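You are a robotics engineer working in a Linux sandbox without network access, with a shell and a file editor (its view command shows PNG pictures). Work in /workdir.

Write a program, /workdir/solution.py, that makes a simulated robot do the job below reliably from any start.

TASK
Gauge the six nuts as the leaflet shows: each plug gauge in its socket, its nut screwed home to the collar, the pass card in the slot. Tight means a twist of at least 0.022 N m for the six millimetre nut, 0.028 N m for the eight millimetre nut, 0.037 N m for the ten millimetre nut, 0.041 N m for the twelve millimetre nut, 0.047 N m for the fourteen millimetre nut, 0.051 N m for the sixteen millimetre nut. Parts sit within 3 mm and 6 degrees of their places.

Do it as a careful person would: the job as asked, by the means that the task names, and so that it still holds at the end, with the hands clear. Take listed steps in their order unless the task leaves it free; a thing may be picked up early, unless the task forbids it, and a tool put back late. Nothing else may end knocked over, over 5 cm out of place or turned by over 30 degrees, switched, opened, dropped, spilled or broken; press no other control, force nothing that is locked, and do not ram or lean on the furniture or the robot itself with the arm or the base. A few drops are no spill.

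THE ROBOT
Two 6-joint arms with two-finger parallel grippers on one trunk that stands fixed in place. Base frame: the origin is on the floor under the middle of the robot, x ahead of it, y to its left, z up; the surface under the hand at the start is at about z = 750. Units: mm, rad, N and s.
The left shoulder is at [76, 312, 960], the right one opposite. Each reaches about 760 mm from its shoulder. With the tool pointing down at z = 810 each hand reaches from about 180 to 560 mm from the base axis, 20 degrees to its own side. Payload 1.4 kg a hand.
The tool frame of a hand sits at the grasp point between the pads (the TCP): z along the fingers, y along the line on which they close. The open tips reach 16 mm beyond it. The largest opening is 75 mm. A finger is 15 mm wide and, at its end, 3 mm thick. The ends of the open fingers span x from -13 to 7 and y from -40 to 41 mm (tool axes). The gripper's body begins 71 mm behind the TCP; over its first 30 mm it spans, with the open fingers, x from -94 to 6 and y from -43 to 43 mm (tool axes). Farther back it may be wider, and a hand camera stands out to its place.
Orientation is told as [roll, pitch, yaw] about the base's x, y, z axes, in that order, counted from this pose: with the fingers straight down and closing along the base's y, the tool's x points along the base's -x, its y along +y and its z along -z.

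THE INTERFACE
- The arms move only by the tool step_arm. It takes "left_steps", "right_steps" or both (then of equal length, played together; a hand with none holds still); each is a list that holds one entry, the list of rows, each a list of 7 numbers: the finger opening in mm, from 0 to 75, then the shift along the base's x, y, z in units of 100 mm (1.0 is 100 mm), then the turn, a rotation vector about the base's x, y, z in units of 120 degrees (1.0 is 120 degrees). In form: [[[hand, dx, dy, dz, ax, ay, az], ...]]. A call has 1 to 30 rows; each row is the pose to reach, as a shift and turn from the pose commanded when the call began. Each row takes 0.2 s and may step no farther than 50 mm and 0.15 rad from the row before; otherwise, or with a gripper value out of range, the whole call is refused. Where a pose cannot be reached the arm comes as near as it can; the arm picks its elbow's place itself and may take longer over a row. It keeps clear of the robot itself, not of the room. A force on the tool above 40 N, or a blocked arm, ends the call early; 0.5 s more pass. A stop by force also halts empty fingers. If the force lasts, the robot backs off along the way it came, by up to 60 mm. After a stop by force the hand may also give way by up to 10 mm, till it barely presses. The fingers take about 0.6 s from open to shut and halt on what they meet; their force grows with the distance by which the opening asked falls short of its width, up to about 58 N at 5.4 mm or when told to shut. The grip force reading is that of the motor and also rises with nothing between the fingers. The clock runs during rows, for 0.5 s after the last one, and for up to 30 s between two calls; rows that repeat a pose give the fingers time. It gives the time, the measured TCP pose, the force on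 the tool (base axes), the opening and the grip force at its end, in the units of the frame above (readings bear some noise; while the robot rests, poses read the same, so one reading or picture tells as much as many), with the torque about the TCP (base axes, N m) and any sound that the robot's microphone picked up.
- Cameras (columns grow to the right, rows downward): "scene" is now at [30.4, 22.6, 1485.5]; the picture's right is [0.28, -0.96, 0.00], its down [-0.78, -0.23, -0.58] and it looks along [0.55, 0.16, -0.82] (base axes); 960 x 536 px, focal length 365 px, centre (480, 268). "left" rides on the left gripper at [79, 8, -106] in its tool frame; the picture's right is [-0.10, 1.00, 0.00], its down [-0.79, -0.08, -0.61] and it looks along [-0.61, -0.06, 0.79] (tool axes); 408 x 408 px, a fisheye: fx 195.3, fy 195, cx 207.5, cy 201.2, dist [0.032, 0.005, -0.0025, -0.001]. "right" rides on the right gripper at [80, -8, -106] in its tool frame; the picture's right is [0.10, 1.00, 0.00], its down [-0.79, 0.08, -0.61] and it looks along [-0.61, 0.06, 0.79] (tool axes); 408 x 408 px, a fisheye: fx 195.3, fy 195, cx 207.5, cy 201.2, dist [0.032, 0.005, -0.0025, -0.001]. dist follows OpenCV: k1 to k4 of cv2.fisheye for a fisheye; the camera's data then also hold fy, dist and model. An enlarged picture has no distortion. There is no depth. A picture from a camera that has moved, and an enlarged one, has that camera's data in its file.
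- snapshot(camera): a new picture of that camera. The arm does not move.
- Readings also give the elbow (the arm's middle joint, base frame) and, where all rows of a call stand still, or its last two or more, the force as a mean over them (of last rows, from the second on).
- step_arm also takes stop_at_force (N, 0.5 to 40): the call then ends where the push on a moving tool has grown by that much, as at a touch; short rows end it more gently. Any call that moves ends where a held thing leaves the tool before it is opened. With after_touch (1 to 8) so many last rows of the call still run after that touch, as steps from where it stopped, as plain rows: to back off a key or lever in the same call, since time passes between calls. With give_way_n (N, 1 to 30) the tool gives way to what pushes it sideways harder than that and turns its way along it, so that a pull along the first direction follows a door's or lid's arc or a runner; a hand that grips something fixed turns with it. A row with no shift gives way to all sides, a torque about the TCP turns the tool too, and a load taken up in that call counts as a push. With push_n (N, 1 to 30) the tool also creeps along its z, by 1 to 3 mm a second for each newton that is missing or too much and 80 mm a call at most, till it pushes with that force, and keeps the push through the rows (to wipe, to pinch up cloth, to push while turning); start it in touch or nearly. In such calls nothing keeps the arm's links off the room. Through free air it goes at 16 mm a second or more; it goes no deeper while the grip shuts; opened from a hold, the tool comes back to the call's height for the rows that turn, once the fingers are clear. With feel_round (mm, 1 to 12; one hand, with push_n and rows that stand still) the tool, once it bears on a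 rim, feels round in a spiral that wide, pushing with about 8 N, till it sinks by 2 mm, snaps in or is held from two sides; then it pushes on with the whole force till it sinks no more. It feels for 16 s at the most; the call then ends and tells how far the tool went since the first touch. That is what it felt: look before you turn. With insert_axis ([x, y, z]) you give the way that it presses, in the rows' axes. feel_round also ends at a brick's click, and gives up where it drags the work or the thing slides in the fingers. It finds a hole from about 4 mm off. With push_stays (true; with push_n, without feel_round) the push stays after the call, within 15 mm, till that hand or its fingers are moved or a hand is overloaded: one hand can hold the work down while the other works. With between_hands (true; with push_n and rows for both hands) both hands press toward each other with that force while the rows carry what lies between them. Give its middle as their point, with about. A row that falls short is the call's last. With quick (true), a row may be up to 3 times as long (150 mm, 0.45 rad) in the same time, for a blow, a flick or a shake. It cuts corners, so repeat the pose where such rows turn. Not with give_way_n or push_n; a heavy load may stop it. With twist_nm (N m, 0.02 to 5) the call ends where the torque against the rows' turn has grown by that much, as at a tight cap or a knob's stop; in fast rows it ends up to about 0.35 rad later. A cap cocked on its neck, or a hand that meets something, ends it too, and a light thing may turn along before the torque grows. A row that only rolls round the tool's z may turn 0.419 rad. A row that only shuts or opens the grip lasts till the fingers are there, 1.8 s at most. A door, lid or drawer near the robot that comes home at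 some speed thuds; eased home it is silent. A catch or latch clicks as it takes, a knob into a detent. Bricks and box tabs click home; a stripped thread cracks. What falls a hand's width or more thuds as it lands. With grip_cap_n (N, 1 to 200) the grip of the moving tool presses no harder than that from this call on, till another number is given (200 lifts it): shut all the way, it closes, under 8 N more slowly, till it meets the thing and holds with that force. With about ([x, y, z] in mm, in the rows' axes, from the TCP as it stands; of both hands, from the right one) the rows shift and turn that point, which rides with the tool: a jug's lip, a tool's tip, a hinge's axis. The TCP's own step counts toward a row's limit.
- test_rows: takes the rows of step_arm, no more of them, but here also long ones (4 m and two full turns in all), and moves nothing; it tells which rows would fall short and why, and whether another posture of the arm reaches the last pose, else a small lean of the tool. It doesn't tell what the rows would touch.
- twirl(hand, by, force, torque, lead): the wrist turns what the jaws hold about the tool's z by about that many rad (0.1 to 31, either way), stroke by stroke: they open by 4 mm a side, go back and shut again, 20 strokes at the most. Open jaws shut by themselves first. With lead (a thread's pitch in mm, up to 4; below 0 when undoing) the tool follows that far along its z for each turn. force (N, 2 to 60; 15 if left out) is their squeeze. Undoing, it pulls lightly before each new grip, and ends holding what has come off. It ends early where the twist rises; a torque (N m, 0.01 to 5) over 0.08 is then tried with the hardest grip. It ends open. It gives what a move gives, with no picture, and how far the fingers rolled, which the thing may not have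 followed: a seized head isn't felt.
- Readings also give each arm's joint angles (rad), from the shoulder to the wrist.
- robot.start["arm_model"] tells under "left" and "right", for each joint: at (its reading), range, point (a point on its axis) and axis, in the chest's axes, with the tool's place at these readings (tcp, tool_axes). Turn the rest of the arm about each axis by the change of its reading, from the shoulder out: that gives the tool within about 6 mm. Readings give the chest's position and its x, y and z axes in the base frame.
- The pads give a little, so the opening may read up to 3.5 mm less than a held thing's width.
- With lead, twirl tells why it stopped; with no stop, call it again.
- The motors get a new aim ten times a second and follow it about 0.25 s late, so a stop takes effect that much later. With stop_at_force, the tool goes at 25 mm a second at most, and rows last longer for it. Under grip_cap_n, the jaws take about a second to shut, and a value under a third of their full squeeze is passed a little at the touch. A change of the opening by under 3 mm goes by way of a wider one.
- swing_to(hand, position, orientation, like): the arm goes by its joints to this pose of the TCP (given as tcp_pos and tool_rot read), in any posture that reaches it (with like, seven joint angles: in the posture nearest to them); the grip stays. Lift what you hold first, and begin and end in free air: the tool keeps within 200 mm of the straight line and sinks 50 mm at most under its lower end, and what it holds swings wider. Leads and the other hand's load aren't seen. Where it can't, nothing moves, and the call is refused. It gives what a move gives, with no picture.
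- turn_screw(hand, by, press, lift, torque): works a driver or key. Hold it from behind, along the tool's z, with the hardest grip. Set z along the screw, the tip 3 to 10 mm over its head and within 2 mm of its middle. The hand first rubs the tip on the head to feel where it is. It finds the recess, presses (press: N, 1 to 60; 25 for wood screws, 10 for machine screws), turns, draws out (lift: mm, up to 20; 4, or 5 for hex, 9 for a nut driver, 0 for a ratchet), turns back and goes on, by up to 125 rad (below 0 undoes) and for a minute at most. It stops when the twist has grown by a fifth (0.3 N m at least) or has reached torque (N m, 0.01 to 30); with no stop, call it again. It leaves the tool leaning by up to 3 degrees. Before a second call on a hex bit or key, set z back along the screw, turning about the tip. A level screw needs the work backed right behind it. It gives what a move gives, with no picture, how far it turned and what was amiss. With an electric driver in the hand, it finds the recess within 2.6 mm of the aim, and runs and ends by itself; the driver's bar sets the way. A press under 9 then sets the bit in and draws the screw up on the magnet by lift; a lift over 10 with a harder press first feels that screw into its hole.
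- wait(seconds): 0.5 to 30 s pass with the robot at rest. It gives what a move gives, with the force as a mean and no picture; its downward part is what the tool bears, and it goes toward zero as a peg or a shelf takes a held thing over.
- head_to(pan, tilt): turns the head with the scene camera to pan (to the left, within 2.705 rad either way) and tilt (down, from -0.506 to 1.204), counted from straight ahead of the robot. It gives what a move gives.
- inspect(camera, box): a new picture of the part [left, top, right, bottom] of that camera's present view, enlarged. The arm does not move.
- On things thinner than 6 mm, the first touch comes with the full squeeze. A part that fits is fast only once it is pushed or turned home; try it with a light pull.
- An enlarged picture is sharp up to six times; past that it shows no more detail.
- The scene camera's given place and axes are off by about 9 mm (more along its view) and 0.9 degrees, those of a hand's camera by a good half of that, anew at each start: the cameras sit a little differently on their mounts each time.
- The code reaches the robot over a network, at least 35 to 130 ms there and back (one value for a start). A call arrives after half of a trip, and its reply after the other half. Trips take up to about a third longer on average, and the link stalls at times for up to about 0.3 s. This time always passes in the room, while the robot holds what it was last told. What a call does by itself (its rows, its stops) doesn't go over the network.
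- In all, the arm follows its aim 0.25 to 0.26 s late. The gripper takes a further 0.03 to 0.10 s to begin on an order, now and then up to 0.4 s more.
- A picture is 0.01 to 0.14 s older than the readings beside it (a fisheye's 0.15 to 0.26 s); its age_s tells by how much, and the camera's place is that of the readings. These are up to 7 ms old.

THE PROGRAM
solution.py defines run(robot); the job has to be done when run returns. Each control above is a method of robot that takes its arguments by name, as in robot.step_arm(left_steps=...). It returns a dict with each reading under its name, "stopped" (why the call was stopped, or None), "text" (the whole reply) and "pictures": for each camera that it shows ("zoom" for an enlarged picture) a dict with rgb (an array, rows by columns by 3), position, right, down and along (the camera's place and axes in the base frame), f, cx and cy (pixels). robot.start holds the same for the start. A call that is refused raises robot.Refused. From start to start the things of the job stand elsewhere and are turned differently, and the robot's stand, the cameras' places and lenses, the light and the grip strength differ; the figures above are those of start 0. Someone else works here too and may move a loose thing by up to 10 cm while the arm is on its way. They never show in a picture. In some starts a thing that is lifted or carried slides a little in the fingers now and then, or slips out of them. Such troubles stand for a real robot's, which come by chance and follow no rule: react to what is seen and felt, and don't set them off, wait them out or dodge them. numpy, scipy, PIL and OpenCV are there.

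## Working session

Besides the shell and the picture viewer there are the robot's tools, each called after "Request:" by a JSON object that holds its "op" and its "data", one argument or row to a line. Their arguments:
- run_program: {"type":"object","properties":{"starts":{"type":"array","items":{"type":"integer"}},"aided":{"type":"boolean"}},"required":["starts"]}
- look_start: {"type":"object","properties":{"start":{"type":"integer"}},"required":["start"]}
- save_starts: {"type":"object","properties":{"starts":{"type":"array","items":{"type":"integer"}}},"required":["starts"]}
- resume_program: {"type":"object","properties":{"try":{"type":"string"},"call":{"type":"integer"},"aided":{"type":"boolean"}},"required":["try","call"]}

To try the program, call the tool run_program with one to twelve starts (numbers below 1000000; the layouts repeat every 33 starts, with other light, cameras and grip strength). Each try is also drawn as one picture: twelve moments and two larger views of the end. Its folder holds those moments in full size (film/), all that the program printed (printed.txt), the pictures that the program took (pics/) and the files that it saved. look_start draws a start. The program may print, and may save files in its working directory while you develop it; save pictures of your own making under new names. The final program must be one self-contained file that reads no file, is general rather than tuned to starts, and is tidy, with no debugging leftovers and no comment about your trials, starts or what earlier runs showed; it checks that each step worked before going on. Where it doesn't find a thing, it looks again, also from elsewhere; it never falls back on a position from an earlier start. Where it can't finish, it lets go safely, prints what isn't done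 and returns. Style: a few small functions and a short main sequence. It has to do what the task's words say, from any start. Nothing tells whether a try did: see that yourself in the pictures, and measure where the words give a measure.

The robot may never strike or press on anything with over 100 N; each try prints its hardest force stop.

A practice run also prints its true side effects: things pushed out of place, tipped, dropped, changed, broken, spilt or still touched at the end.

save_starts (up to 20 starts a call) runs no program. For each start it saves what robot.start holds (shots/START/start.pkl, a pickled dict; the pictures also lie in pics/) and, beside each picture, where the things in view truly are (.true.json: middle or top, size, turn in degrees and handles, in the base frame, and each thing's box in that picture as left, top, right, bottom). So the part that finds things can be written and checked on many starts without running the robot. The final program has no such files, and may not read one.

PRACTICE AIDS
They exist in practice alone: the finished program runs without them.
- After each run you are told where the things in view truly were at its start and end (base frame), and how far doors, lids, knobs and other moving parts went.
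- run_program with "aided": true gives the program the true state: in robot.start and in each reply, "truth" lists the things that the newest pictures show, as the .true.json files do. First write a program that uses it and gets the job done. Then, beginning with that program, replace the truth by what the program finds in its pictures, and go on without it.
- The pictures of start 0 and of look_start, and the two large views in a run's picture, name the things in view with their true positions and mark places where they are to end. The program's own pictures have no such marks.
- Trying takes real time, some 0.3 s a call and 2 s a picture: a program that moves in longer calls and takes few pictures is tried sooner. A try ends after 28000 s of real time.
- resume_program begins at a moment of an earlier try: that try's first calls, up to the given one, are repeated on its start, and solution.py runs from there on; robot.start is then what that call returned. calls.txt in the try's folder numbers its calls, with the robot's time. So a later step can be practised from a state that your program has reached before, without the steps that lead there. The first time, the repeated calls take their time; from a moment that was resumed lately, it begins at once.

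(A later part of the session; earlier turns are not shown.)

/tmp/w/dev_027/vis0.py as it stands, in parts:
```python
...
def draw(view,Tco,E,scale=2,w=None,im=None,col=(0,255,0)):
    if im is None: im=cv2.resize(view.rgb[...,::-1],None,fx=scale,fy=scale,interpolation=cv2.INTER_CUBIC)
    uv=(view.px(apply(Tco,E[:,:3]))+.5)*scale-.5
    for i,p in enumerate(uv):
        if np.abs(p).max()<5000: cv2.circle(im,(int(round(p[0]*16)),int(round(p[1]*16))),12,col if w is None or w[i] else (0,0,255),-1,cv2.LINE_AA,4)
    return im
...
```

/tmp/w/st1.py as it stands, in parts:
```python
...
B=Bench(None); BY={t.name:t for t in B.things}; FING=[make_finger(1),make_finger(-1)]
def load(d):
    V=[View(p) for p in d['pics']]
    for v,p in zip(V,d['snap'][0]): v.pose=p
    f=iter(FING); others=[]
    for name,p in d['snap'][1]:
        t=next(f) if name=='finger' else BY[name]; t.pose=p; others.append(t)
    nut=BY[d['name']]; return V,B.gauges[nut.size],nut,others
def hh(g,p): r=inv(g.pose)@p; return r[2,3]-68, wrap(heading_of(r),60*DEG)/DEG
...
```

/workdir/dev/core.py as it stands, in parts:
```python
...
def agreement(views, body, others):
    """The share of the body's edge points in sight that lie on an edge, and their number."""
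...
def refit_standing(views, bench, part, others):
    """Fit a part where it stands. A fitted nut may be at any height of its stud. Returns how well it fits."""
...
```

```bash
cd /workdir/dev; cat p4_survey.py p5_arm.py p6_plan.py
```

```text
# ---------------------------------------------------------------- finding the things from the head

class Trouble(Exception):
    """A step did not work."""


ON_TABLE = (5, 5, 0, 0, 0, .05)
IN_HOLE = (.7, .7, 0, .012, .012, .05)
BENCH_GREEN, BENCH_EDGE = (35, 110, 90), 220
HEAD_POSES = ((-.12, 1.0), (-.3, .92), (.05, 1.08))
LOOKS = {"fixture": ((220, 130), (140, 140, 140), FIXTURE_TOP),
         "holder": ((110, 220), (215, 160, 100), HOLDER_TOP),
         "tray": ((146, 206), (235, 230, 220), 12)}


def top_view(view, height, step):
    """The bench as seen from straight above, with the x and y of each pixel."""
    grid = np.stack(np.meshgrid(np.arange(130., 830, step), np.arange(-750., 550, step), indexing="ij"), -1)
    points = np.dstack([grid, np.full(grid.shape[:2], TABLE + height)])
    pixels = view.pixels(points)
    return np.where(view.inside(pixels)[..., None], view.colours(pixels), np.float32(BENCH_GREEN)), grid


def likeness(image, colour):
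    """How much each pixel looks like that colour, and unlike the bench."""
    green = image[..., 1] - np.maximum(image[..., 0], image[..., 2] * .9)
    bench = cv2.GaussianBlur(np.float32(green > .08 * image[..., 1]), (0, 0), 1)
    tint = unit(image + 1) - unit(np.float32(colour))
    return np.exp(-(tint ** 2).sum(2) / .03) * np.minimum(image.mean(2) / np.mean(colour) * 1.6, 1) * (1 - bench)


def mean_over(values, mask):
    return cv2.filter2D(np.float32(values), -1, np.float32(mask / mask.sum()))


def likely_places(view, name, step=4):
    """Poses at which a slab of the thing's size and colour stands out with a sharp outline, best first."""
    (width, length), colour, height = LOOKS[name]
    image, grid = top_view(view, height, step)
    alike, slopes = likeness(image, colour), np.stack(np.gradient(image, axis=(0, 1)), -1)
    offsets = np.stack(np.meshgrid(*[np.arange(-36., 37) * step] * 2, indexing="ij"), -1)
    scores = []
    for angle in np.arange(0, 180, 5) * DEG:
        axes = spin(angle)[:2, :2]
        beyond = np.abs(offsets @ axes) - (width / 2, length / 2)
        across = ((slopes @ np.float32(axes)) ** 2).sum(2)
        sharp = cv2.dilate(across / (across.sum(2, keepdims=True) + 144), np.ones((3, 3)))
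        sides = (np.abs(beyond) < 2.1) & (beyond[..., ::-1] < 0)
        outline = sum(mean_over(sharp[..., k], sides[..., k]) for k in (0, 1))
        outside = beyond.max(2)
        scores.append(outline + mean_over(alike, outside < 0) - .7 * mean_over(alike, (outside > 0) & (outside < 20)))
    score, angles, places = np.max(scores, 0) * (grid[..., 0] > BENCH_EDGE), np.argmax(scores, 0) * 5 * DEG, []
    for _ in range(8):
        best = np.unravel_index(score.argmax(), score.shape)
        places.append(pose((*grid[best], TABLE), (0, 0, angles[best])))
        score[norm(grid - grid[best], axis=2) < 60] = 0
    return places


class Bench:
    """What stands where. The head camera's view of the bench sets the frame for everything."""

    def __init__(self, robot):
        self.robot, self.correction = robot, np.eye(4)
        self.fixture, self.holder, self.tray, self.card = make_fixture(), make_holder(), make_tray(), make_card()
        self.gauges = {size: make_gauge(size) for size in SIZES}
        self.nuts = {size: make_nut(size) for size in SIZES}
        self.holes = {self.card: CARD_HOLE, **{self.gauges[size]: HOLES[size] for size in SIZES}}
        self.sockets = {self.card: SLOT, **{self.gauges[size]: SOCKETS[size] for size in SIZES}}
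        self.in_holder, self.on_tray = list(self.holes), list(self.nuts.values())
        self.things = [self.fixture, self.holder, self.tray, self.card, *self.gauges.values(), *self.on_tray]
        self.fitted, self.wide = [], None

    def group(self, base):
        """The base and the parts that stand still on it."""
        return [base, *{self.holder: self.in_holder, self.tray: self.on_tray}.get(base, ())]

    def base_of(self, part):
        return self.holder if part in self.in_holder else self.tray if part in self.on_tray else self.fixture

    def take(self, part):
        (self.in_holder if part in self.holes else self.on_tray).remove(part)

    def hole(self, part):
        return self.holder.pose @ pose((*self.holes[part], HOLE_FLOOR))

    def socket(self, part):
        return self.fixture.pose @ pose((*self.sockets[part], SOCKET_FLOOR))

    def view(self, reply, name):
        view = View(reply["pictures"][name])
        view.pose = view.pose @ self.correction
        return view

    def look(self, pan, tilt):
        self.robot.head_to(pan=pan, tilt=tilt)
        self.wide = self.view(self.robot.snapshot(camera="scene"), "scene")

    def close_up(self, points):
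        pixels = self.wide.pixels(points)
        low, high = (np.clip(p, 0, self.wide.size) for p in (pixels.min(0) - 6, pixels.max(0) + 6))
        if (high - low).min() < 5:
            raise Trouble("a thing lies outside the head camera's view")
        return self.view(self.robot.inspect(camera="scene", box=[*map(float, low), *map(float, high)]), "zoom")

    def put(self, base, place):
        base.pose = place
        if base is self.holder:
            for part in self.in_holder:
                part.pose = None if place is None else self.hole(part)

    def find(self, base):
        """Find the fixture, the holder or the tray. Returns a close view of it."""
        (width, length), before = LOOKS[base.name][0], base.pose
        for place in likely_places(self.wide, base.name):
            view = self.close_up(apply(place, prism(rectangle(width, length, 0), 70)))
            trials = []
            for way_round in (place, place @ spin(np.pi)):
                self.put(base, way_round)
                group = [base, *self.in_holder] if base is self.holder else [base]
                move = search(view, group, self.things, base.pose, (5, 5, 5, 0, 0, .05), (6, 4, 3, 2))
                self.put(base, move @ base.pose)
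                align([view], {base: (3, 3, 10, .02, .02, .03)}, self.things)
                self.put(base, base.pose)
                quality = np.mean([agreement([view], body, self.things)[0] for body in [base] + group])
                trials.append((quality, base.pose))
            quality, found = max(trials, key=lambda trial: trial[0])
            if quality > .5:
                eye, top = view.pose[:3, 3], found[:3, 3]
                on_table = eye + (top - eye) * (TABLE - eye[2]) / (top[2] - eye[2])
                self.put(base, pose(on_table, (0, 0, heading_of(found))))
                return view
        self.put(base, before)
        raise Trouble(f"the {base.name} was not found")

    def survey(self):
        """Find everything, and level the head camera by the things that stand on the bench."""
        bases = (self.fixture, self.holder, self.tray)
        views = [self.find(base) for base in bases]
        before, loose = views[0].pose, dict.fromkeys(bases, (20, 20, 0, 0, 0, .03))
        align(views, loose, self.things, (9, 9, 9, .015, .015, .015), (12, 8, 5, 3, 2))
        self.correction = self.correction @ inv(before) @ views[0].pose
        self.find_parts(*views[1:])

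    def review(self):
        """Find the loose things again, and any part that has dropped."""
        views = [self.find(base) for base in (self.holder, self.tray)]
        align(views, dict.fromkeys((self.holder, self.tray), ON_TABLE), self.things)
        for part in self.holes:
            if part.pose is None and not self.stands_at(part, self.socket(part), self.fitted):
                self.stands_at(part, self.hole(part), self.in_holder)
        for size, nut in self.nuts.items():
            if nut.pose is None and nut not in self.on_tray:
                gauge = self.gauges[size]
                if not self.stands_at(nut, gauge.pose @ up(gauge.length - PITCH[size]), self.fitted):
                    self.on_tray.append(nut)
        self.find_parts(*views)

    def stands_at(self, part, place, group):
        """If the part is seen there, at whatever angle, it joins the group."""
        view, trials = self.close_up(apply(place, prism(rectangle(90, 90, 0), 90))), []
        for angle in np.arange(4 if part.ways == 6 else 1) * 15 * DEG:
            part.pose = place @ spin(angle)
            align([view], {part: (1, 1, .5, .03, .03, .15)}, self.things, reaches=(5, 3, 2))
            trials.append((agreement([view], part, self.things)[0], part.pose))
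        quality, found = max(trials, key=lambda trial: trial[0])
        part.pose = None
        if quality > .6:
            part.pose = found
            group.append(part)
        return part.pose is not None

    def find_parts(self, holder_view, tray_view):
        self.put(self.holder, self.holder.pose)
        if self.in_holder:
            align([holder_view], dict.fromkeys(self.in_holder, IN_HOLE), self.things, reaches=(4, 2.5, 2))
        trials = self.standing_nuts(tray_view)
        if not self.sort_nuts(trials):
            for corner in rectangle(170, 210, 0):
                quarter = apply(self.tray.pose, corner + prism(rectangle(190, 230, 0), 50))
                trials += self.standing_nuts(self.close_up(quarter))
            self.sort_nuts(trials)

    def standing_nuts(self, view):
        """Fit each loose nut to each dark bore over the tray or the bench."""
        eye, grey, trials = view.pose[:3, 3], view.image.mean(2), []
        dark = np.uint8(grey < .42 * cv2.dilate(grey, np.ones((25, 25))))
        _, _, boxes, centres = cv2.connectedComponentsWithStats(cv2.morphologyEx(dark, cv2.MORPH_OPEN, np.ones((3, 3))))
        others = [thing for thing in self.things if thing not in self.on_tray]
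        for (_, _, width, _, _), centre in zip(boxes[1:], centres[1:]):
            ray = view.pose[:3, :3] @ (*((centre - view.centre) / view.focal), 1)
            for nut, floor in product(self.on_tray, (TRAY_FLOOR, 0)):
                depth = (TABLE + floor + nut.length - eye[2]) / ray[2]
                foot = eye + ray * depth - (0, 0, nut.length)
                on_tray = (np.abs(apply(inv(self.tray.pose), foot)[:2]) < (70, 100)).all()
                if .6 < width * depth / view.focal / nut.size < 1.5 and on_tray == (floor > 0):
                    for angle in np.arange(4) * 15 * DEG:
                        nut.pose = pose(foot, (0, 0, angle))
                        align([view], {nut: (1.5, 1.5, 0, 0, 0, .2)}, others, reaches=(4, 2.5, 2))
                        quality, count = agreement([view], nut, others)
                        trials.append((quality * min(count / 60, 1), nut, nut.pose, view))
        return trials

    def sort_nuts(self, trials):
        """Give each loose nut the place that it fits best. Returns whether all have one."""
        found = {}
        for quality, nut, place, view in sorted(trials, key=lambda trial: -trial[0]):
            top = self.wide.pixels(apply(place, (0, 0, nut.length)))
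            if quality > .45 and nut not in found and all(norm(top - other[1]) > 2.5 for other in found.values()):
                found[nut] = place, top, view
        for nut in self.on_tray:
            nut.pose = found[nut][0] if nut in found else None
        for nut, (_, _, view) in found.items():
            align([view], {nut: (1, 1, 0, 0, 0, .1)}, self.things, reaches=(3, 2, 2))
        return len(found) == len(self.on_tray)

    def obstacles(self, *apart_from):
        """The things in the way, with a wall to the right of the tray, where boxes stand."""
        wall = Body("wall", [np.zeros((0, 7))], [prism(rectangle(600, 200, 0), 240)])
        wall.pose = pose((600, apply(self.tray.pose, self.tray.corners)[:, 1].min() - 140, TABLE))
        return [thing for thing in self.things if thing not in apart_from] + [wall]


# ---------------------------------------------------------------- the arms

DOWN = np.diag([-1., 1, -1, 1])
LOWEST = np.array([-2.5, -1.536, .55, -1.536, -1.536, -2.059])
HIGHEST = np.array([2.5, 2.059, 3.054, 1.536, 1.536, 2.059])
USUAL = np.array([0, .5, 1.6, .4, 0, 0])
WRIST = np.array([-44, 0, -166.3])
BENCH_CENTRE = pose((450, 0, 820))
BASE_PLAY = .12 * DEG
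GRIP = np.array([1., 0, 7])


def hand_pose(point, heading, lean):
    """The fingers point down, and lean out towards the heading."""
    return pose(point, (0, 0, heading)) @ pose(turn=(0, -lean, 0)) @ DOWN


def tool_of(side, joints):
    yaw, shoulder, elbow, pitch, sway, roll = joints
    return (pose((60, 300 * side, 960), (0, 0, yaw)) @ pose((20, 0, 0), (0, shoulder, 0))
            @ pose((0, 0, 264), (0, elbow - np.pi / 2, 0)) @ pose((245, 0, 60), (0, pitch - np.pi / 2, 0))
            @ pose((0, 0, -74), (sway, 0, 0)) @ spin(roll) @ DOWN @ pose(-WRIST))


def corner_angle(a, b, opposite):
    return np.arccos(np.clip((a ** 2 + b ** 2 - opposite ** 2) / (2 * a * b), -1, 1))


def joints_of(side, tool):
    x, y, z = apply(tool, WRIST) - (60, 300 * side, 960)
    yaw = np.arctan2(y, x)
    R = spin(-yaw) @ tool @ DOWN
    pitch, sway, roll = np.arctan2(R[0, 2], R[2, 2]), -np.arcsin(R[1, 2]), np.arctan2(R[1, 0], R[1, 1])
    out, rise = np.hypot(x, y) - 20 + 74 * np.sin(pitch), z + 74 * np.cos(pitch)
    span, upper, fore = np.hypot(out, rise), 264, 252.24
    shoulder = np.arctan2(out, rise) - corner_angle(upper, span, fore)
    elbow = np.pi + np.arctan2(60, 245) - corner_angle(upper, fore, span)
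    return np.array([yaw, shoulder, elbow, pitch + np.pi - shoulder - elbow, sway, roll])


def between(start, end):
    """Poses after the start, up to the end, that gather speed and lose it gently."""
    shift, swing = end[:3, 3] - start[:3, 3], as_vector(end @ inv(start))[3:]
    size = max(norm(shift) / 22, norm(swing) / .085)
    count = int(size + min(size, 1.5)) + 1
    return [pose(start[:3, 3] + shift * share, swing * share) @ pose(-start[:3, 3]) @ start
            for share in .5 - .5 * np.cos(np.pi * np.arange(1, count + 1) / count)]


class Arm:
    """An arm that learns from its camera how far the hand truly is from where the motors read it."""

    def __init__(self, robot, name):
        self.robot, self.name, self.side = robot, name, 1 if name == "left" else -1
        self.fingers = [make_finger(1), make_finger(-1)]
        self.mount, self.opening, self.held, self.in_hand = np.eye(4), 75, None, None
        self.errors = np.zeros(21)  # joint zeros, joint gains, the base's pose, the tool's shift
        self.doubt = np.diag(np.r_[.012, .012, .02, [.04] * 3, [.01] * 6, [9] * 3, .004, .004, .01, [2] * 3] ** 2)
        self.play, self.travel, self.joints, self.parked = 0, 0, None, True
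        self.take(robot.start)
        self.aim, self.goal, self.trim = self.read, self.tool, np.zeros(6)
        self.lens = View(robot.start["pictures"][name])
        self.camera = inv(self.read) @ self.lens.pose

    def take(self, reply):
        self.gap = reply[f"{self.name}_finger_gap"]
        turn = Rotation.from_euler("xyz", reply[f"{self.name}_tool_rot"]).as_rotvec()
        self.read = pose(reply[f"{self.name}_tcp_pos"], turn) @ DOWN
        self.pass_through(joints_of(self.side, self.read))
        self.update()

    def pass_through(self, joints):
        if self.joints is not None:
            self.play = np.clip(self.play - (joints - self.joints)[0], -BASE_PLAY, BASE_PLAY)
            self.travel += norm((joints - self.joints) * (500, 500, 400, 250, 200, 100))
        self.joints = joints

    def update(self):
        self.tool = self.true_tool(self.errors)
        for finger, side in zip(self.fingers, (1, -1)):
            finger.pose = self.tool @ pose((0, side * self.gap / 2, 0))
        if self.held:
            self.held.pose = self.tool @ self.in_hand

    def true_tool(self, errors):
        joints = self.joints + errors[:6] + errors[6:12] * (self.joints - USUAL) + np.eye(6)[0] * self.play
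        return BENCH_CENTRE @ nudge(errors[12:18]) @ inv(BENCH_CENTRE) @ tool_of(self.side, joints) @ pose(errors[18:])

    def joints_for(self, tool):
        """The readings at which the tool will truly be there."""
        errors = self.errors
        tool = BENCH_CENTRE @ inv(BENCH_CENTRE @ nudge(errors[12:18])) @ tool @ pose(-errors[18:])
        return USUAL + (joints_of(self.side, tool) - errors[:6] - USUAL) / (1 + errors[6:12])

    def learn(self, seen, limit):
        """Kalman update of the errors by a seen pose of the tool, unless it is too unlikely."""
        self.doubt[12:18, 12:18] += np.diag([.06] * 3 + [1.2e-4] * 3) ** 2 * (self.travel + 10)
        noise, prior, self.travel = np.diag([.2] * 3 + [.002] * 3) ** 2, self.errors, 0
        for _ in range(3):
            misfit = [as_vector(inv(seen) @ self.true_tool(self.errors + step)) for step in np.eye(22, 21) * 1e-4]
            J = (np.array(misfit[:-1]) - misfit[-1]).T / 1e-4
            expected = J @ self.doubt @ J.T + noise
            if misfit[-1] @ inv(expected + 30 * noise) @ misfit[-1] > limit ** 2:
                return False
            gain = self.doubt @ J.T @ inv(expected)
            self.errors = prior - gain @ (misfit[-1] + J @ (prior - self.errors))
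        self.doubt -= gain @ J @ self.doubt
        self.update()
        return True

    def rest(self):
        """Wait till the arm has stopped swaying."""
        for _ in range(8):
            before = self.read
            self.take(self.robot.wait(seconds=.5))
            if apart(before, self.read, 130) < .5:
                break

    def view(self, point, half):
        """An enlarged picture from the hand's camera, of so many pixels each side of the point."""
        ray = apply(inv(self.tool @ self.mount @ self.camera), point)
        angle = np.arctan2(norm(ray[:2]), ray[2])
        middle = unit(ray[:2]) * angle * (1 + .032 * angle ** 2) * self.lens.focal + self.lens.centre
        middle = np.clip(middle, half, self.lens.size - half)
        reply = self.robot.inspect(camera=self.name, box=[*map(float, middle - half), *map(float, middle + half)])
        view = View(reply["pictures"]["zoom"])
        view.on_hand = self.mount @ inv(self.read) @ view.pose
        view.pose = self.tool @ view.on_hand
        return view

    def calibrate(self):
        """Find how the camera sits on the hand from the half open fingers."""
        for opening, turn in ((50, 0), (58, .4), (44, -.4)):
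            self.go(self.tool @ spin(turn), opening=opening)
            self.rest()
            view = self.view(apply(self.tool, (-10, 0, -15)), 70)
            view.image = 255 * (view.image / 255) ** .6
            move = search(view, self.fingers, [], view.pose, (3, 3, 8, .005, .005, .005), (12, 6, 3, 2))
            view.pose = inv(move) @ view.pose
            align([view], dict.fromkeys(self.fingers), [], (3, 3, 7, .004, .004, .004))
            if min(agreement([view], finger, [])[0] for finger in self.fingers) > .7:
                self.mount = inv(self.tool) @ view.pose @ inv(view.on_hand) @ self.mount
                return
        raise Trouble(f"the {self.name} camera does not show its fingers")

    def row(self, aim, opening):
        return [float(opening), *(aim - self.aim)[:3, 3] / 100, *as_vector(aim @ inv(self.aim))[3:] / (120 * DEG)]

    def can_follow(self, path):
        rows = [self.row(tool_of(self.side, self.joints_for(tool)), self.opening) for tool in path]
        return "short" not in self.robot.test_rows(**{f"{self.name}_steps": [rows]})["text"]

    def follow(self, path, opening=None, **options):
        """Move the tool through these true poses, one a row."""
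        openings = np.broadcast_to(self.opening if opening is None else opening, len(path))
        targets = np.array([self.joints_for(tool) for tool in path])
        play, yaw = self.play, self.joints[0] + self.play
        for target in targets:
            play, yaw = np.clip(play - 3 * (target[0] - yaw), -BASE_PLAY, BASE_PLAY), target[0]
            target[0] -= play
        for first in range(0, len(path), 30):
            aims = [tool_of(self.side, target + self.trim) for target in targets[first:first + 30]]
            rows = [self.row(aim, width) for aim, width in zip(aims, openings[first:])]
            reply = self.robot.step_arm(**{f"{self.name}_steps": [rows]}, **options)
            for target in targets[first:first + 30]:
                if abs(target[0] - targets[-1, 0]) > .01:
                    self.pass_through(target)
            self.take(reply)
            self.aim, self.goal, self.opening = aims[-1], path[-1], rows[-1][0]
            if reply["stopped"] or "out of reach" in reply["text"]:
                self.aim, self.trim = self.read, np.zeros(6)
                raise Trouble(f"the {self.name} arm fell short ({reply['stopped'] or 'out of reach'})")

    def go(self, *goals, opening=None):
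        path = [self.tool]
        for goal in goals:
            path += between(path[-1], goal)
        self.follow(path[1:] + path[-1:], opening)

    def grip(self, opening, force=20):
        self.take(self.robot.step_arm(**{f"{self.name}_steps": [[[opening] + [0] * 6] * 3]}, grip_cap_n=force))
        self.opening = opening

    def hold(self, part):
        """The jaws have centred the part between them and turned its faces to theirs."""
        self.held, self.in_hand = part, inv(self.tool) @ part.pose
        self.in_hand = pose(turn=np.cross(self.in_hand[:3, 1], (0, 1, 0))) @ self.in_hand
        self.in_hand[1, 3] = 0
        part.pivot = apply(inv(self.in_hand), GRIP)[2]

    def loaded(self):
        return self.gap > self.held.width - 2

    def check_load(self):
        if self.held and not self.loaded():
            raise Trouble(f"the {self.held.name} has slipped out")

    def steer(self, goal, share=.8):
        """Offset the next commands by a share of what the soft joints miss the goal by."""
        self.trim = np.clip(self.trim + share * (self.joints_for(goal) - self.joints), -.028, .028)

    def settle(self, goal, within):
        """Go there and correct for sag and friction."""
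        for _ in range(7):
            self.go(goal)
            if apart(goal, self.tool, 60) < within:
                break
            self.steer(goal)


# ---------------------------------------------------------------- choosing grips

CRUISE = TABLE + 145


def cloud(corners, step=7):
    """Points all over a convex solid."""
    hull = ConvexHull(corners)
    points = [a + (b - a) * u + (c - a) * v for a, b, c in np.array(corners, float)[hull.simplices]
              for n in [int(max(norm(b - a), norm(c - a), norm(c - b)) / step) + 1]
              for u in np.arange(n + 1) / n for v in np.arange(n + 1) / n if u + v < 1.001]
    return np.array(points)[np.unique(np.round(np.array(points) / (.7 * step)), axis=0, return_index=True)[1]]


def block(low, high):
    return np.array([(x, y, z) for x in (low[0], high[0]) for y in (low[1], high[1]) for z in (low[2], high[2])])


FINGER_CORNERS = make_finger(1).corners
FINGER_CLOUD = np.vstack([FINGER_CORNERS, cloud(FINGER_CORNERS[:8], 4), cloud(FINGER_CORNERS[8:], 9)])
PALM_CLOUD = cloud(block((-94, -55, -150), (12, 55, -71)), 14)
CAMERA_CLOUD = cloud(block((-16, -16, -28), (16, 16, 2)))


def hand_cloud(arm, opening):
    finger = FINGER_CLOUD + (0, opening / 2, 0)
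    return np.vstack([finger, finger * (1, -1, 1), PALM_CLOUD, apply(arm.camera, CAMERA_CLOUD)])


def distance(points, body):
    local = apply(inv(body.pose), points)
    local = local[((local > body.corners.min(0) - 25) & (local < body.corners.max(0) + 25)).all(1)]
    return min((local @ planes[:, :3].T + planes[:, 3]).max(1).min(initial=25) for planes in body.planes)


def clearance(arm, tool, opening, things):
    points = apply(tool, hand_cloud(arm, opening))
    return min(points[:, 2].min() - TABLE, *(distance(points, thing) for thing in things if thing.pose is not None))


def reach_margin(arm, tool):
    """How far the joints are from their ends. A nearly straight elbow has little travel left in it."""
    joints = arm.joints_for(tool)
    return min(((joints - LOWEST) * (1, 1, .5, 1, 1, 1)).min(), (HIGHEST - joints).min())


def grip_on(height, lean, aside=0):
    """The tool's pose in the frame of an upright part, holding it at that height."""
    return hand_pose((-aside, 0, height), 0, lean) @ pose(-GRIP)


# two grips on opposite halves of the card, leaning so far that the hands stay apart
GIVING, TAKING = grip_on(41, 53 * DEG, 13), grip_on(53, 53 * DEG, 11)


def ways_round(place, ways):
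    return [place @ spin(2 * np.pi * k / ways) for k in range(ways)]


def bearing(arm, place):
    """How far the place's heading is from pointing away from the arm's shoulder."""
    return wrap(heading_of(place) - np.arctan2(place[1, 3] - 300 * arm.side, place[0, 3] - 60))


def ease(arm, part, grip, places, things, sweep=(0,)):
    """The best of these poses of the part to have the hand at, with a merit in mm of room."""
    merits = []
    for place in places:
        tools = [place @ spin(angle) @ grip for angle in sweep]
        merit = 70 * min(reach_margin(arm, at) for tool in tools for at in (tool, up(40) @ tool))
        if merit > -8:
            merit = min(merit, 12, *(clearance(arm, tool, open_width(part, len(sweep) > 1), things) for tool in tools))
        merits.append(merit - 1.5 * abs(bearing(arm, place)))
    return max(merits), places[np.argmax(merits)]


def aloft(arm, tool):
    """A pose within reach above this one, at which the hand and its load pass over everything."""
    load = apply(arm.in_hand, arm.held.corners) if arm.held else FINGER_CLOUD
    outward = apply(spin(arm.joints_for(tool)[0]), (0, -1, 0))
    for lean in np.arange(0, .8, .05):
        raised = pose(tool[:3, 3], lean * outward) @ pose(-tool[:3, 3]) @ tool
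        raised = up(CRUISE - apply(raised, load)[:, 2].min()) @ raised
        if reach_margin(arm, raised) > .08:
            break
    return raised


def open_width(part, turning=False):
    return part.width * 1.16 + 11 if turning else part.width + 10


def grip_options(arms, bench, part, heights, targets, sweep=(0,), mate=None):
    """Best first: the merit, the arm, the grip, and which way round to take the part and to put it down."""
    things = bench.obstacles(part, mate)
    sources, options = ways_round(part.pose, part.ways), []
    # the card keeps its face to the front
    pairings = [([a], [b]) for a, b in zip(sources, targets)] if part is bench.card else [(sources, targets)]
    leans = np.arange(-20 if part is bench.card else 20, 70, 4) * DEG
    for arm, lean, height, (starts, ends) in product(arms, leans, heights, pairings):
        grip = grip_on(height, lean, 11 * np.sin(lean) * (part is bench.card))
        taking, source = ease(arm, part, grip, starts, things)
        if taking > -5:
            putting, target = ease(arm, part, grip, ends, things, sweep)
            merit = min(taking, putting) + .1 * (taking + putting) - 3 * abs(lean - .4) - .1 * abs(height - heights[0])
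            options.append((merit, arm, grip, source, target))
    return sorted((option for option in options if option[0] > -3), key=lambda option: -option[0])
```

```bash
cd /tmp/w; cat st1.py; diff /workdir/solution.py <(cat /workdir/dev/p[0-9]*_*.py); ls /tmp/w/stud_*.pkl /tmp/w/o311*; cat o311.py
```

```text
import sys,os,pickle,glob,time; sys.path.insert(0,'/workdir/dev')
from tools import *
cv2.setNumThreads(1)
B=Bench(None); BY={t.name:t for t in B.things}; FING=[make_finger(1),make_finger(-1)]
def load(d):
    V=[View(p) for p in d['pics']]
    for v,p in zip(V,d['snap'][0]): v.pose=p
    f=iter(FING); others=[]
    for name,p in d['snap'][1]:
        t=next(f) if name=='finger' else BY[name]; t.pose=p; others.append(t)
    nut=BY[d['name']]; return V,B.gauges[nut.size],nut,others
def hh(g,p): r=inv(g.pose)@p; return r[2,3]-68, wrap(heading_of(r),60*DEG)/DEG
if __name__=='__main__':
  for f in sorted(glob.glob('/tmp/w/stud_*.pkl')):
    data,rivals=pickle.load(open(f,'rb'))
    for r in rivals:
        if r[5]>r[3]+.03: print(f[-6:-4],r[0],r[1],'stud' if r[2] else 'held','%.2f/%d -> %.2f/%d'%r[3:7],r[7].round(1),'ACC' if r[5]>r[3]+.06 else '')
374d373
< ON_STUD = (.15, .15, 1, 0, 0, .1)
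447,449d445
<     def play(self, part):
<         return IN_HOLE if part in self.in_holder else ON_STUD if part in self.fitted else ON_TABLE
< 
916a913,914
> ON_STUD = (.15, .15, 1, 0, 0, .1)
> ALONG_STUD = (.2, .2, 1.2, 0, 0, .3)
930c928
<         if rival > quality + .06:
---
>         if rival > quality + .045 + .008 * apart(before @ up(part.pivot), part.pose @ up(part.pivot), 0):
933a932,952
> 
> 
> def refit_standing(views, bench, part, others):
>     """Fit a part where it stands. A fitted nut may be at any height of its stud. Returns how well it fits."""
>     if part not in bench.fitted:
>         return refit(views, part, others, IN_HOLE if part in bench.in_holder else ON_TABLE)
>     gauge, heading, trials = bench.gauges[part.size], heading_of(part.pose), []
>     refit(views, gauge, others, IN_SOCKET)
>     for height in np.linspace(COLLAR_TOP + .5, gauge.length - 1, 4):
>         part.pose = gauge.pose @ up(height) @ spin(heading - heading_of(gauge.pose))
>         refit(views, part, others, ON_STUD, ALONG_STUD)
>         quality, count = agreement(views, part, others)
>         if COLLAR_TOP - 1.5 < height_on(gauge, part) < gauge.length + 1:
>             trials.append(((quality - .5) * count, quality, part.pose))
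>     _, quality, found = max(trials, key=lambda trial: trial[0], default=(0, 0, part.pose))
>     part.pose = found @ spin(wrap(heading_of(found) - heading, np.pi / 3) + heading - heading_of(found))
>     return quality
> 
> 
> def height_on(gauge, nut):
>     return apply(inv(gauge.pose), nut.pose[:3, 3])[2]
/tmp/w/o311.png
/tmp/w/o311.py
/tmp/w/o311b.py
/tmp/w/o311c.py
/tmp/w/o311d.py
/tmp/w/o311e.py
/tmp/w/stud_23.pkl
/tmp/w/stud_24.pkl
/tmp/w/stud_25.pkl
/tmp/w/stud_26.pkl
/tmp/w/stud_27.pkl
/tmp/w/stud_28.pkl
/tmp/w/stud_29.pkl
/tmp/w/stud_30.pkl
/tmp/w/stud_31.pkl
/tmp/w/stud_32.pkl
/tmp/w/stud_47.pkl
/tmp/w/stud_50.pkl
import sys,json; sys.path.insert(0,'/workdir/dev')
from tools import *
from PIL import Image
D='/workdir/runs/029_start311/pics/'
def pic(n):
    j=json.load(open(f'{D}{n}_zoom.json')); j['rgb']=np.array(Image.open(f'{D}{n}_zoom.png').convert('RGB')); return View(j)
def world():
    b=Bench(None); b.fixture.pose=pose((538,-40,750),(0,0,-90*DEG))
    for s,g in b.gauges.items(): g.pose=b.socket(g); b.fitted.append(g)
    for s,y in ((12,-10),(14,29),(16,-90)):
        n=b.nuts[s]; n.pose=pose(apply(b.gauges[s].pose,(0,0,68)),(0,0,y*DEG)); b.fitted.append(n)
    n=b.nuts[6]; n.pose=pose(apply(b.gauges[6].pose,(0,0,74)),(0,0,-22*DEG)); b.fitted.append(n)
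    return b
if __name__=='__main__':
  ims=[]
  for a,c in ((1337,1338),(1345,1346),(1358,1359),(1374,1375),(1391,1392)):
    b=world(); V=[pic(a),pic(c)]
    for v in V: v.on_hand=inv(V[0].pose)@v.pose
    T=V[0].pose; best=None
    for k in range(6):
        V[0].pose=T
        mv=search(V[0],[b.fixture],b.things,T@up(130),np.repeat((10,.04),3),(9,5,3,2)); 
        seen,q=locate(V,b,b.fixture,b.things,inv(mv)@T)
        if best is None or q>best[0]: best=q,seen
        if q>.85: break
    for v in V: v.pose=best[1]@v.on_hand
    g,n=b.gauges[6],b.nuts[6]
    print(a,'fixture q',best[0],'gauge',agreement(V,g,b.things),'nut at truth',agreement(V,n,b.things))
    ims.append(draw(V[1],[b.fixture,g,n],b.things,1.5))
    g0,n0=g.pose,n.pose
    q=refit(V,n,b.things,ON_STUD); print('  nut alone',round(q,2),vec(inv(n0)@n.pose)); n.pose=n0
    q=refit(V,g,b.things,IN_SOCKET); print('  gauge',round(q,2),vec(inv(g0)@g.pose),'top',apply(g.pose,(0,0,75)))
    n.pose=g.pose@inv(g0)@n0; q=refit(V,n,b.things,ON_STUD,(.2,.2,3,0,0,.3)); print('  nut on it',round(q,2),vec(inv(n0)@n.pose))
    ims.append(draw(V[1],[b.fixture,g,n],b.things,1.5))
  ims=[cv2.resize(i,(400,400)) for i in ims]
  cv2.imwrite('/tmp/w/o311.png',np.vstack([np.hstack(ims[0::2]),np.hstack(ims[1::2])]))
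```

```bash
cat /workdir/runs/029_start311/printed.txt; cat /workdir/dev/hooks.py; cat /workdir/dev/pack.py; cat /workdir/dev/dev.py
```

```text
Mishap: the M6 nut is not where it was
Mishap: the M6 nut is not where it was
Mishap: the M6 nut is not where it was
Mishap: the M6 nut is not where it was
Mishap: the M6 nut is not where it was
Stopped: gave up at the M6 nut
Not done: M6 nut, M8 nut, M10 nut, pass card
"""Development logging: wraps functions of core."""
from dev import *
import traceback, functools
DBG=open('dbg.txt','w'); RB=[None]; PICS=[True]
def say(*a):
    print(RB[0].n,*a,file=DBG,flush=True)
def f1(v): return '['+' '.join('%.1f'%x for x in v)+']'
def miss(a,goal):
    v=as_vector(a.tool@inv(goal)); return f1(np.r_[(a.tool-goal)[:3,3],v[3:]/DEG])
def tname(part):
    n=part.name
    if 'gauge' in n: return NAMES[int(n[1:].split()[0])]+' plug'
    if 'nut' in n: return WORDS[int(n[1:].split()[0])]+' milli'
    return 'pass card' if 'card' in n else n
def tru(part):
    for t in getattr(RB[0],'truth',[]):
        if t['name'].startswith(tname(part)) or (' ' not in part.name or 'card' in part.name) and tname(part) in t['name']: return f"true {t['centre']} yaw {t['yaw']} tilt {t.get('tilt')}"
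    return ''
def hook(owner,name):
    def deco(f):
        orig=getattr(owner,name)
        @functools.wraps(orig)
        def g(*a,**k): return f(orig,*a,**k)
        setattr(owner,name,g)
    return deco
@hook(core,'sight')
def _(o,arm,bench,base,point,*a,**k):
    before=arm.tool; ih=arm.in_hand
    try: V=o(arm,bench,base,point,*a,**k)
    except Trouble as e: say('  sight FAILED',e); raise
    others=bench.things+arm.fingers
    say('  sight',arm.name[0],base and base.name,f1(vec(inv(before)@arm.tool)),base and 'q%.2f n%d'%agreement(V,base,others))
    if PICS[0]:
        for i,v in enumerate(V): show(RB[0],v,[t for t in bench.things if t.pose is not None]+arm.fingers,others,'ab'[i])
    return V
@hook(core,'refit')
def _(o,views,part,*a,**k):
    before=part.pose; q=o(views,part,*a,**k)
    say('    refit',part.name,'q%.2f'%q,f1(vec(up(-part.pivot)@inv(before)@part.pose@up(part.pivot))),'at',f1(apply(part.pose,(0,0,part.length/2))),tru(part)); return q
@hook(core.Arm,'settle')
def _(o,arm,goal,within,*a,**k):
    n=RB[0].n; r=o(arm,goal,within,*a,**k); say('  settle',RB[0].n-n,miss(arm,goal),'trim',f1(arm.trim*1e3)); return r
@hook(core.Arm,'grip')
def _(o,arm,*a,**k):
    b=arm.tool; o(arm,*a,**k); say('  grip',a,'gap',arm.gap,miss(arm,b))
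@hook(core.Arm,'take')
def _(o,arm,reply):
    arm.reply=reply; o(arm,reply)
    L=[l for l in reply['text'].split('\n') if not l.startswith(('t:','left_','right_','chest','head','left joints','right joints'))] if reply is not RB[0].start else []
    if L or reply.get('stopped'): say('  TEXT',reply.get('stopped'),L)
@hook(core,'rise')
def _(o,arm,h,*a,**k):
    g=up(h)@arm.tool; o(arm,h,*a,**k); say('  rise',round(h),miss(arm,g),'gap',arm.gap)
@hook(core,'lower')
def _(o,arm,goal,*a,**k):
    n=RB[0].n; r=o(arm,goal,*a,**k); say('  lower',RB[0].n-n,miss(arm,goal),'lag',f1((arm.aim-arm.read)[:3,3])); return r
@hook(core,'choose_grip')
def _(o,arms,bench,part,*a,**k):
    n=RB[0].n; r=o(arms,bench,part,*a,**k); g=r[1]
    say('PLAN',part.name,r[0].name,'lean %.0f'%(np.arctan2(g[0,2],-g[2,2])/DEG),'h %.0f'%apply(g,GRIP)[2],'calls',RB[0].n-n,'t',r[0].reply['t']); return r
@hook(core,'persist')
def _(o,arms,bench,step,part):
    w=bench.wide; checkpoint(RB[0],part.name.replace(' ','')[:5],(bench,arms)); return o(arms,bench,step,part)
def session(main):
    def run(robot):
        rb=RB[0]=Log(robot); t0=time.time()
        try: main(rb)
        except Exception as e: say(traceback.format_exc()); print('EXC',rb.n,repr(e))
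        finally: rb.save(); print('calls',rb.n,'real',round(time.time()-t0))
    return run
class Replay:
    """Feeds the logged replies of a run again."""
    Refused=Exception
    def __init__(s,run,start,first=0): s.log=loadlog(run,start); s.start=s.log[0][2]; s.n=0; s.first=first
    def __getattr__(s,n):
        def f(**k):
            s.n+=1; name,_,r=s.log[s.n-s.first]
            assert name==n,(s.n,name,n)
            if r.get('truth'): s.truth=r['truth']
            return r
        if n=='truth': return []
        return f
@hook(core,'stroke')
def _(o,arm,nut,arc,careful):
    gaps=[]; f=arm.follow
    def g(*a,**k): f(*a,**k); gaps.append((arm.gap,miss(arm,a[0][-1]),arm.reply[arm.name+'_torque'][2]))
    arm.follow=g
    try: r=o(arm,nut,arc,careful)
    finally: del arm.follow
    say('  stroke',int(careful),'start',gaps[0][1],'end',gaps[-1][1],[x[0] for x in gaps[1:]],[x[2] for x in gaps[1:]],r); return r
for name in ('thread_left','is_caught'):
    @hook(core,name)
    def _(o,*a,name=name,**k):
        r=o(*a,**k); say(' ',name.upper(),round(float(r),2)); return r
def slot(tag):
    k=0
    while True:
        try: os.mkdir(f'/tmp/slot_{tag}_{k}'); return k
        except FileExistsError: k+=1
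@hook(core,'withdraw')
def _(o,arm):
    if arm.name=='right':
        say('WITHDRAW',[(t['name'][:9],t['centre'],t['yaw'],t.get('tilt')) for t in getattr(RB[0],'truth',[])])
    o(arm)
def _print(*a): print(RB[0].n,*a); say(*a)
core.print=_print
@hook(core.Bench,'review')
def _(o,b):
    o(b)
    for t in b.things: say('   review',t.name,None if t.pose is None else f1(apply(t.pose,(0,0,t.length/2))),tru(t))
"""Packs core and the logging hooks into one self-contained development solution."""
import sys
out=['import sys, types','SOURCES = {}']
for m in ('core','mont','tools','dev','hooks'):
    s=open(f'/workdir/dev/{m}.py').read().replace("sys.path.insert(0,'/workdir/dev')","pass")
    out.append(f'SOURCES[{m!r}] = {s!r}')
out.append('''for name, source in SOURCES.items():
    module = sys.modules[name] = types.ModuleType(name)
    exec(compile(source, name, "exec"), module.__dict__)
import core, hooks
hooks.PICS[0] = False
run = hooks.session(core.run)
''')
open('/workdir/solution.py','w').write('\n'.join(out))
import sys,os,copy; sys.path.insert(0,'/workdir/dev')
from tools import *
class Log:
    def __init__(s,robot): s.robot=robot; s.log=[('start',{},robot.start)]; s.start=robot.start; s.Refused=robot.Refused; s.n=0; s.truth=[]
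    def __getattr__(s,n):
        def f(**k):
            s.n+=1
            r=getattr(s.robot,n)(**k); s.log.append((n,k,{a:b for a,b in r.items() if a!='pictures' or n in('inspect','snapshot')})); s.last=r
            if r.get('truth'): s.truth=r['truth']
            return r
        return f
    def save(s): pickle.dump(s.log,open('log.pkl','wb'))
class P(pickle.Pickler):
    def persistent_id(s,o): return "robot" if type(o).__name__ in ("Log","Replay") else None
def checkpoint(rb,name,state):
    P(open(f'ck_{name}.pkl','wb')).dump((rb.n,state)); open('ck.txt','a').write(f'{name} {rb.n}; ')
def restore(rb,run,name,start=None):
    u=pickle.Unpickler(open(rundir(run,start)+f'/ck_{name}.pkl','rb')); u.persistent_load=lambda k:rb
    rb.n,state=u.load(); return state
def show(rb,view,bodies,others,tag=''):
    im=draw(view,bodies,others,1.5,True); cv2.putText(im,f'{rb.n} {tag}',(2,14),0,.5,(0,255,255),1); cv2.imwrite(f'v{rb.n:04d}{tag}.jpg',im)
def truth(rb,word):
    for t in rb.truth:
        if word in t['name']: return t
def fix(rb,b,arm,anchors,point,wide=False,loose={},half=45):
    point=np.array(point,float); others=b.things+arm.fingers; before=arm.tool; was={k:k.pose for k in loose}
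    V=[arm.view(point-(0,0,45),105)]
    if not wide: V.append(arm.view(point,half))
    if wide: V[0].pose=inv(search(V[0],anchors,others,V[0].pose,[8,8,8,.05,.05,.05]))@V[0].pose
    align(V,dict.fromkeys(anchors),others,(6,6,6,.04,.04,.04))
    arm.learn(V[0].pose@inv(V[0].on_hand))
    was={k:k.pose for k in loose}
    if loose: align(V[-1:],loose,others)
    print(rb.n,'fix',vec(inv(before)@arm.tool),[round(float(agreement(V,a,others)[0]),2) for a in [anchors[0],*loose]],*[vec(inv(was[k])@k.pose) for k in loose])
    if arm.held in loose: arm.in_hand=inv(arm.tool)@arm.held.pose
    for i,v in enumerate(V): show(rb,v,anchors+list(loose)+arm.fingers,others,'ab'[i])
    return V
def rep(rb,arm,tag,goal):
    L=[l for l in arm.reply['text'].split('\n') if not l.startswith(('t:','left_','right_','chest','head','left joints','right joints'))]
    print(rb.n,tag,'miss',vec(pose(-goal[:3,3])@arm.tool@inv(goal)@pose(goal[:3,3])),'F',arm.force,'Mz',arm.reply[arm.name+'_torque'][2],'gap',arm.gap,arm.reply['stopped'] or '',L or '')
def facing(a,T,off=0):
    rad=np.arctan2(T[1,3]-300*a.side,T[0,3]-60)+off
    return T@spin(np.round(wrap(rad-heading_of(T))/(60*DEG))*60*DEG)
```

```bash
cd /tmp/w; cat > st3.py <<'E'
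from st1 import *
B.fitted=list(B.nuts.values()); B.in_holder=[]
ims=[]
for s,n in ((30,663),(30,707),(50,710),(50,732)):
    data,_=pickle.load(open(f'/tmp/w/stud_{s}.pkl','rb'))
    d=[x for x in data if x['n']==n and x['wide']][0]
    V,g,nut,others=load(d); nut.pose=d['pose']
    a=draw(V[1],[g,nut],others,1.5); qa=agreement(V,nut,others); ha=hh(g,nut.pose)
    q=refit_standing(V,B,nut,others); b=draw(V[1],[g,nut],others,1.5); print(s,n,ha,qa,hh(g,nut.pose),agreement(V,nut,others))
    ims.append(np.vstack([cv2.resize(x,(450,450)) for x in (a,b)]))
cv2.imwrite('/tmp/w/st3.png',np.hstack(ims))
E
python3 st3.py
```

```text
30 663 (np.float64(12.143304955788494), np.float64(3.6762605202320082)) (np.float64(0.797752808988764), 178) (np.float64(3.503660939702627), np.float64(3.69734747305651)) (np.float64(0.7672413793103449), 232)
30 707 (np.float64(0.19921276487684736), np.float64(-1.5503449261921134)) (np.float64(0.7391304347826086), 230) (np.float64(11.206270324754996), np.float64(-1.2249523134913798)) (np.float64(0.7974137931034483), 232)
50 710 (np.float64(3.525340221938677), np.float64(-25.129556898660493)) (np.float64(0.698019801980198), 202) (np.float64(10.871400197903881), np.float64(-25.409076221180403)) (np.float64(0.7843137254901961), 204)
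50 732 (np.float64(0.4079338765892544), np.float64(-25.845375987103843)) (np.float64(0.6831683168316832), 202) (np.float64(9.848685817776754), np.float64(-25.05489436506104)) (np.float64(0.7892156862745098), 204)
```

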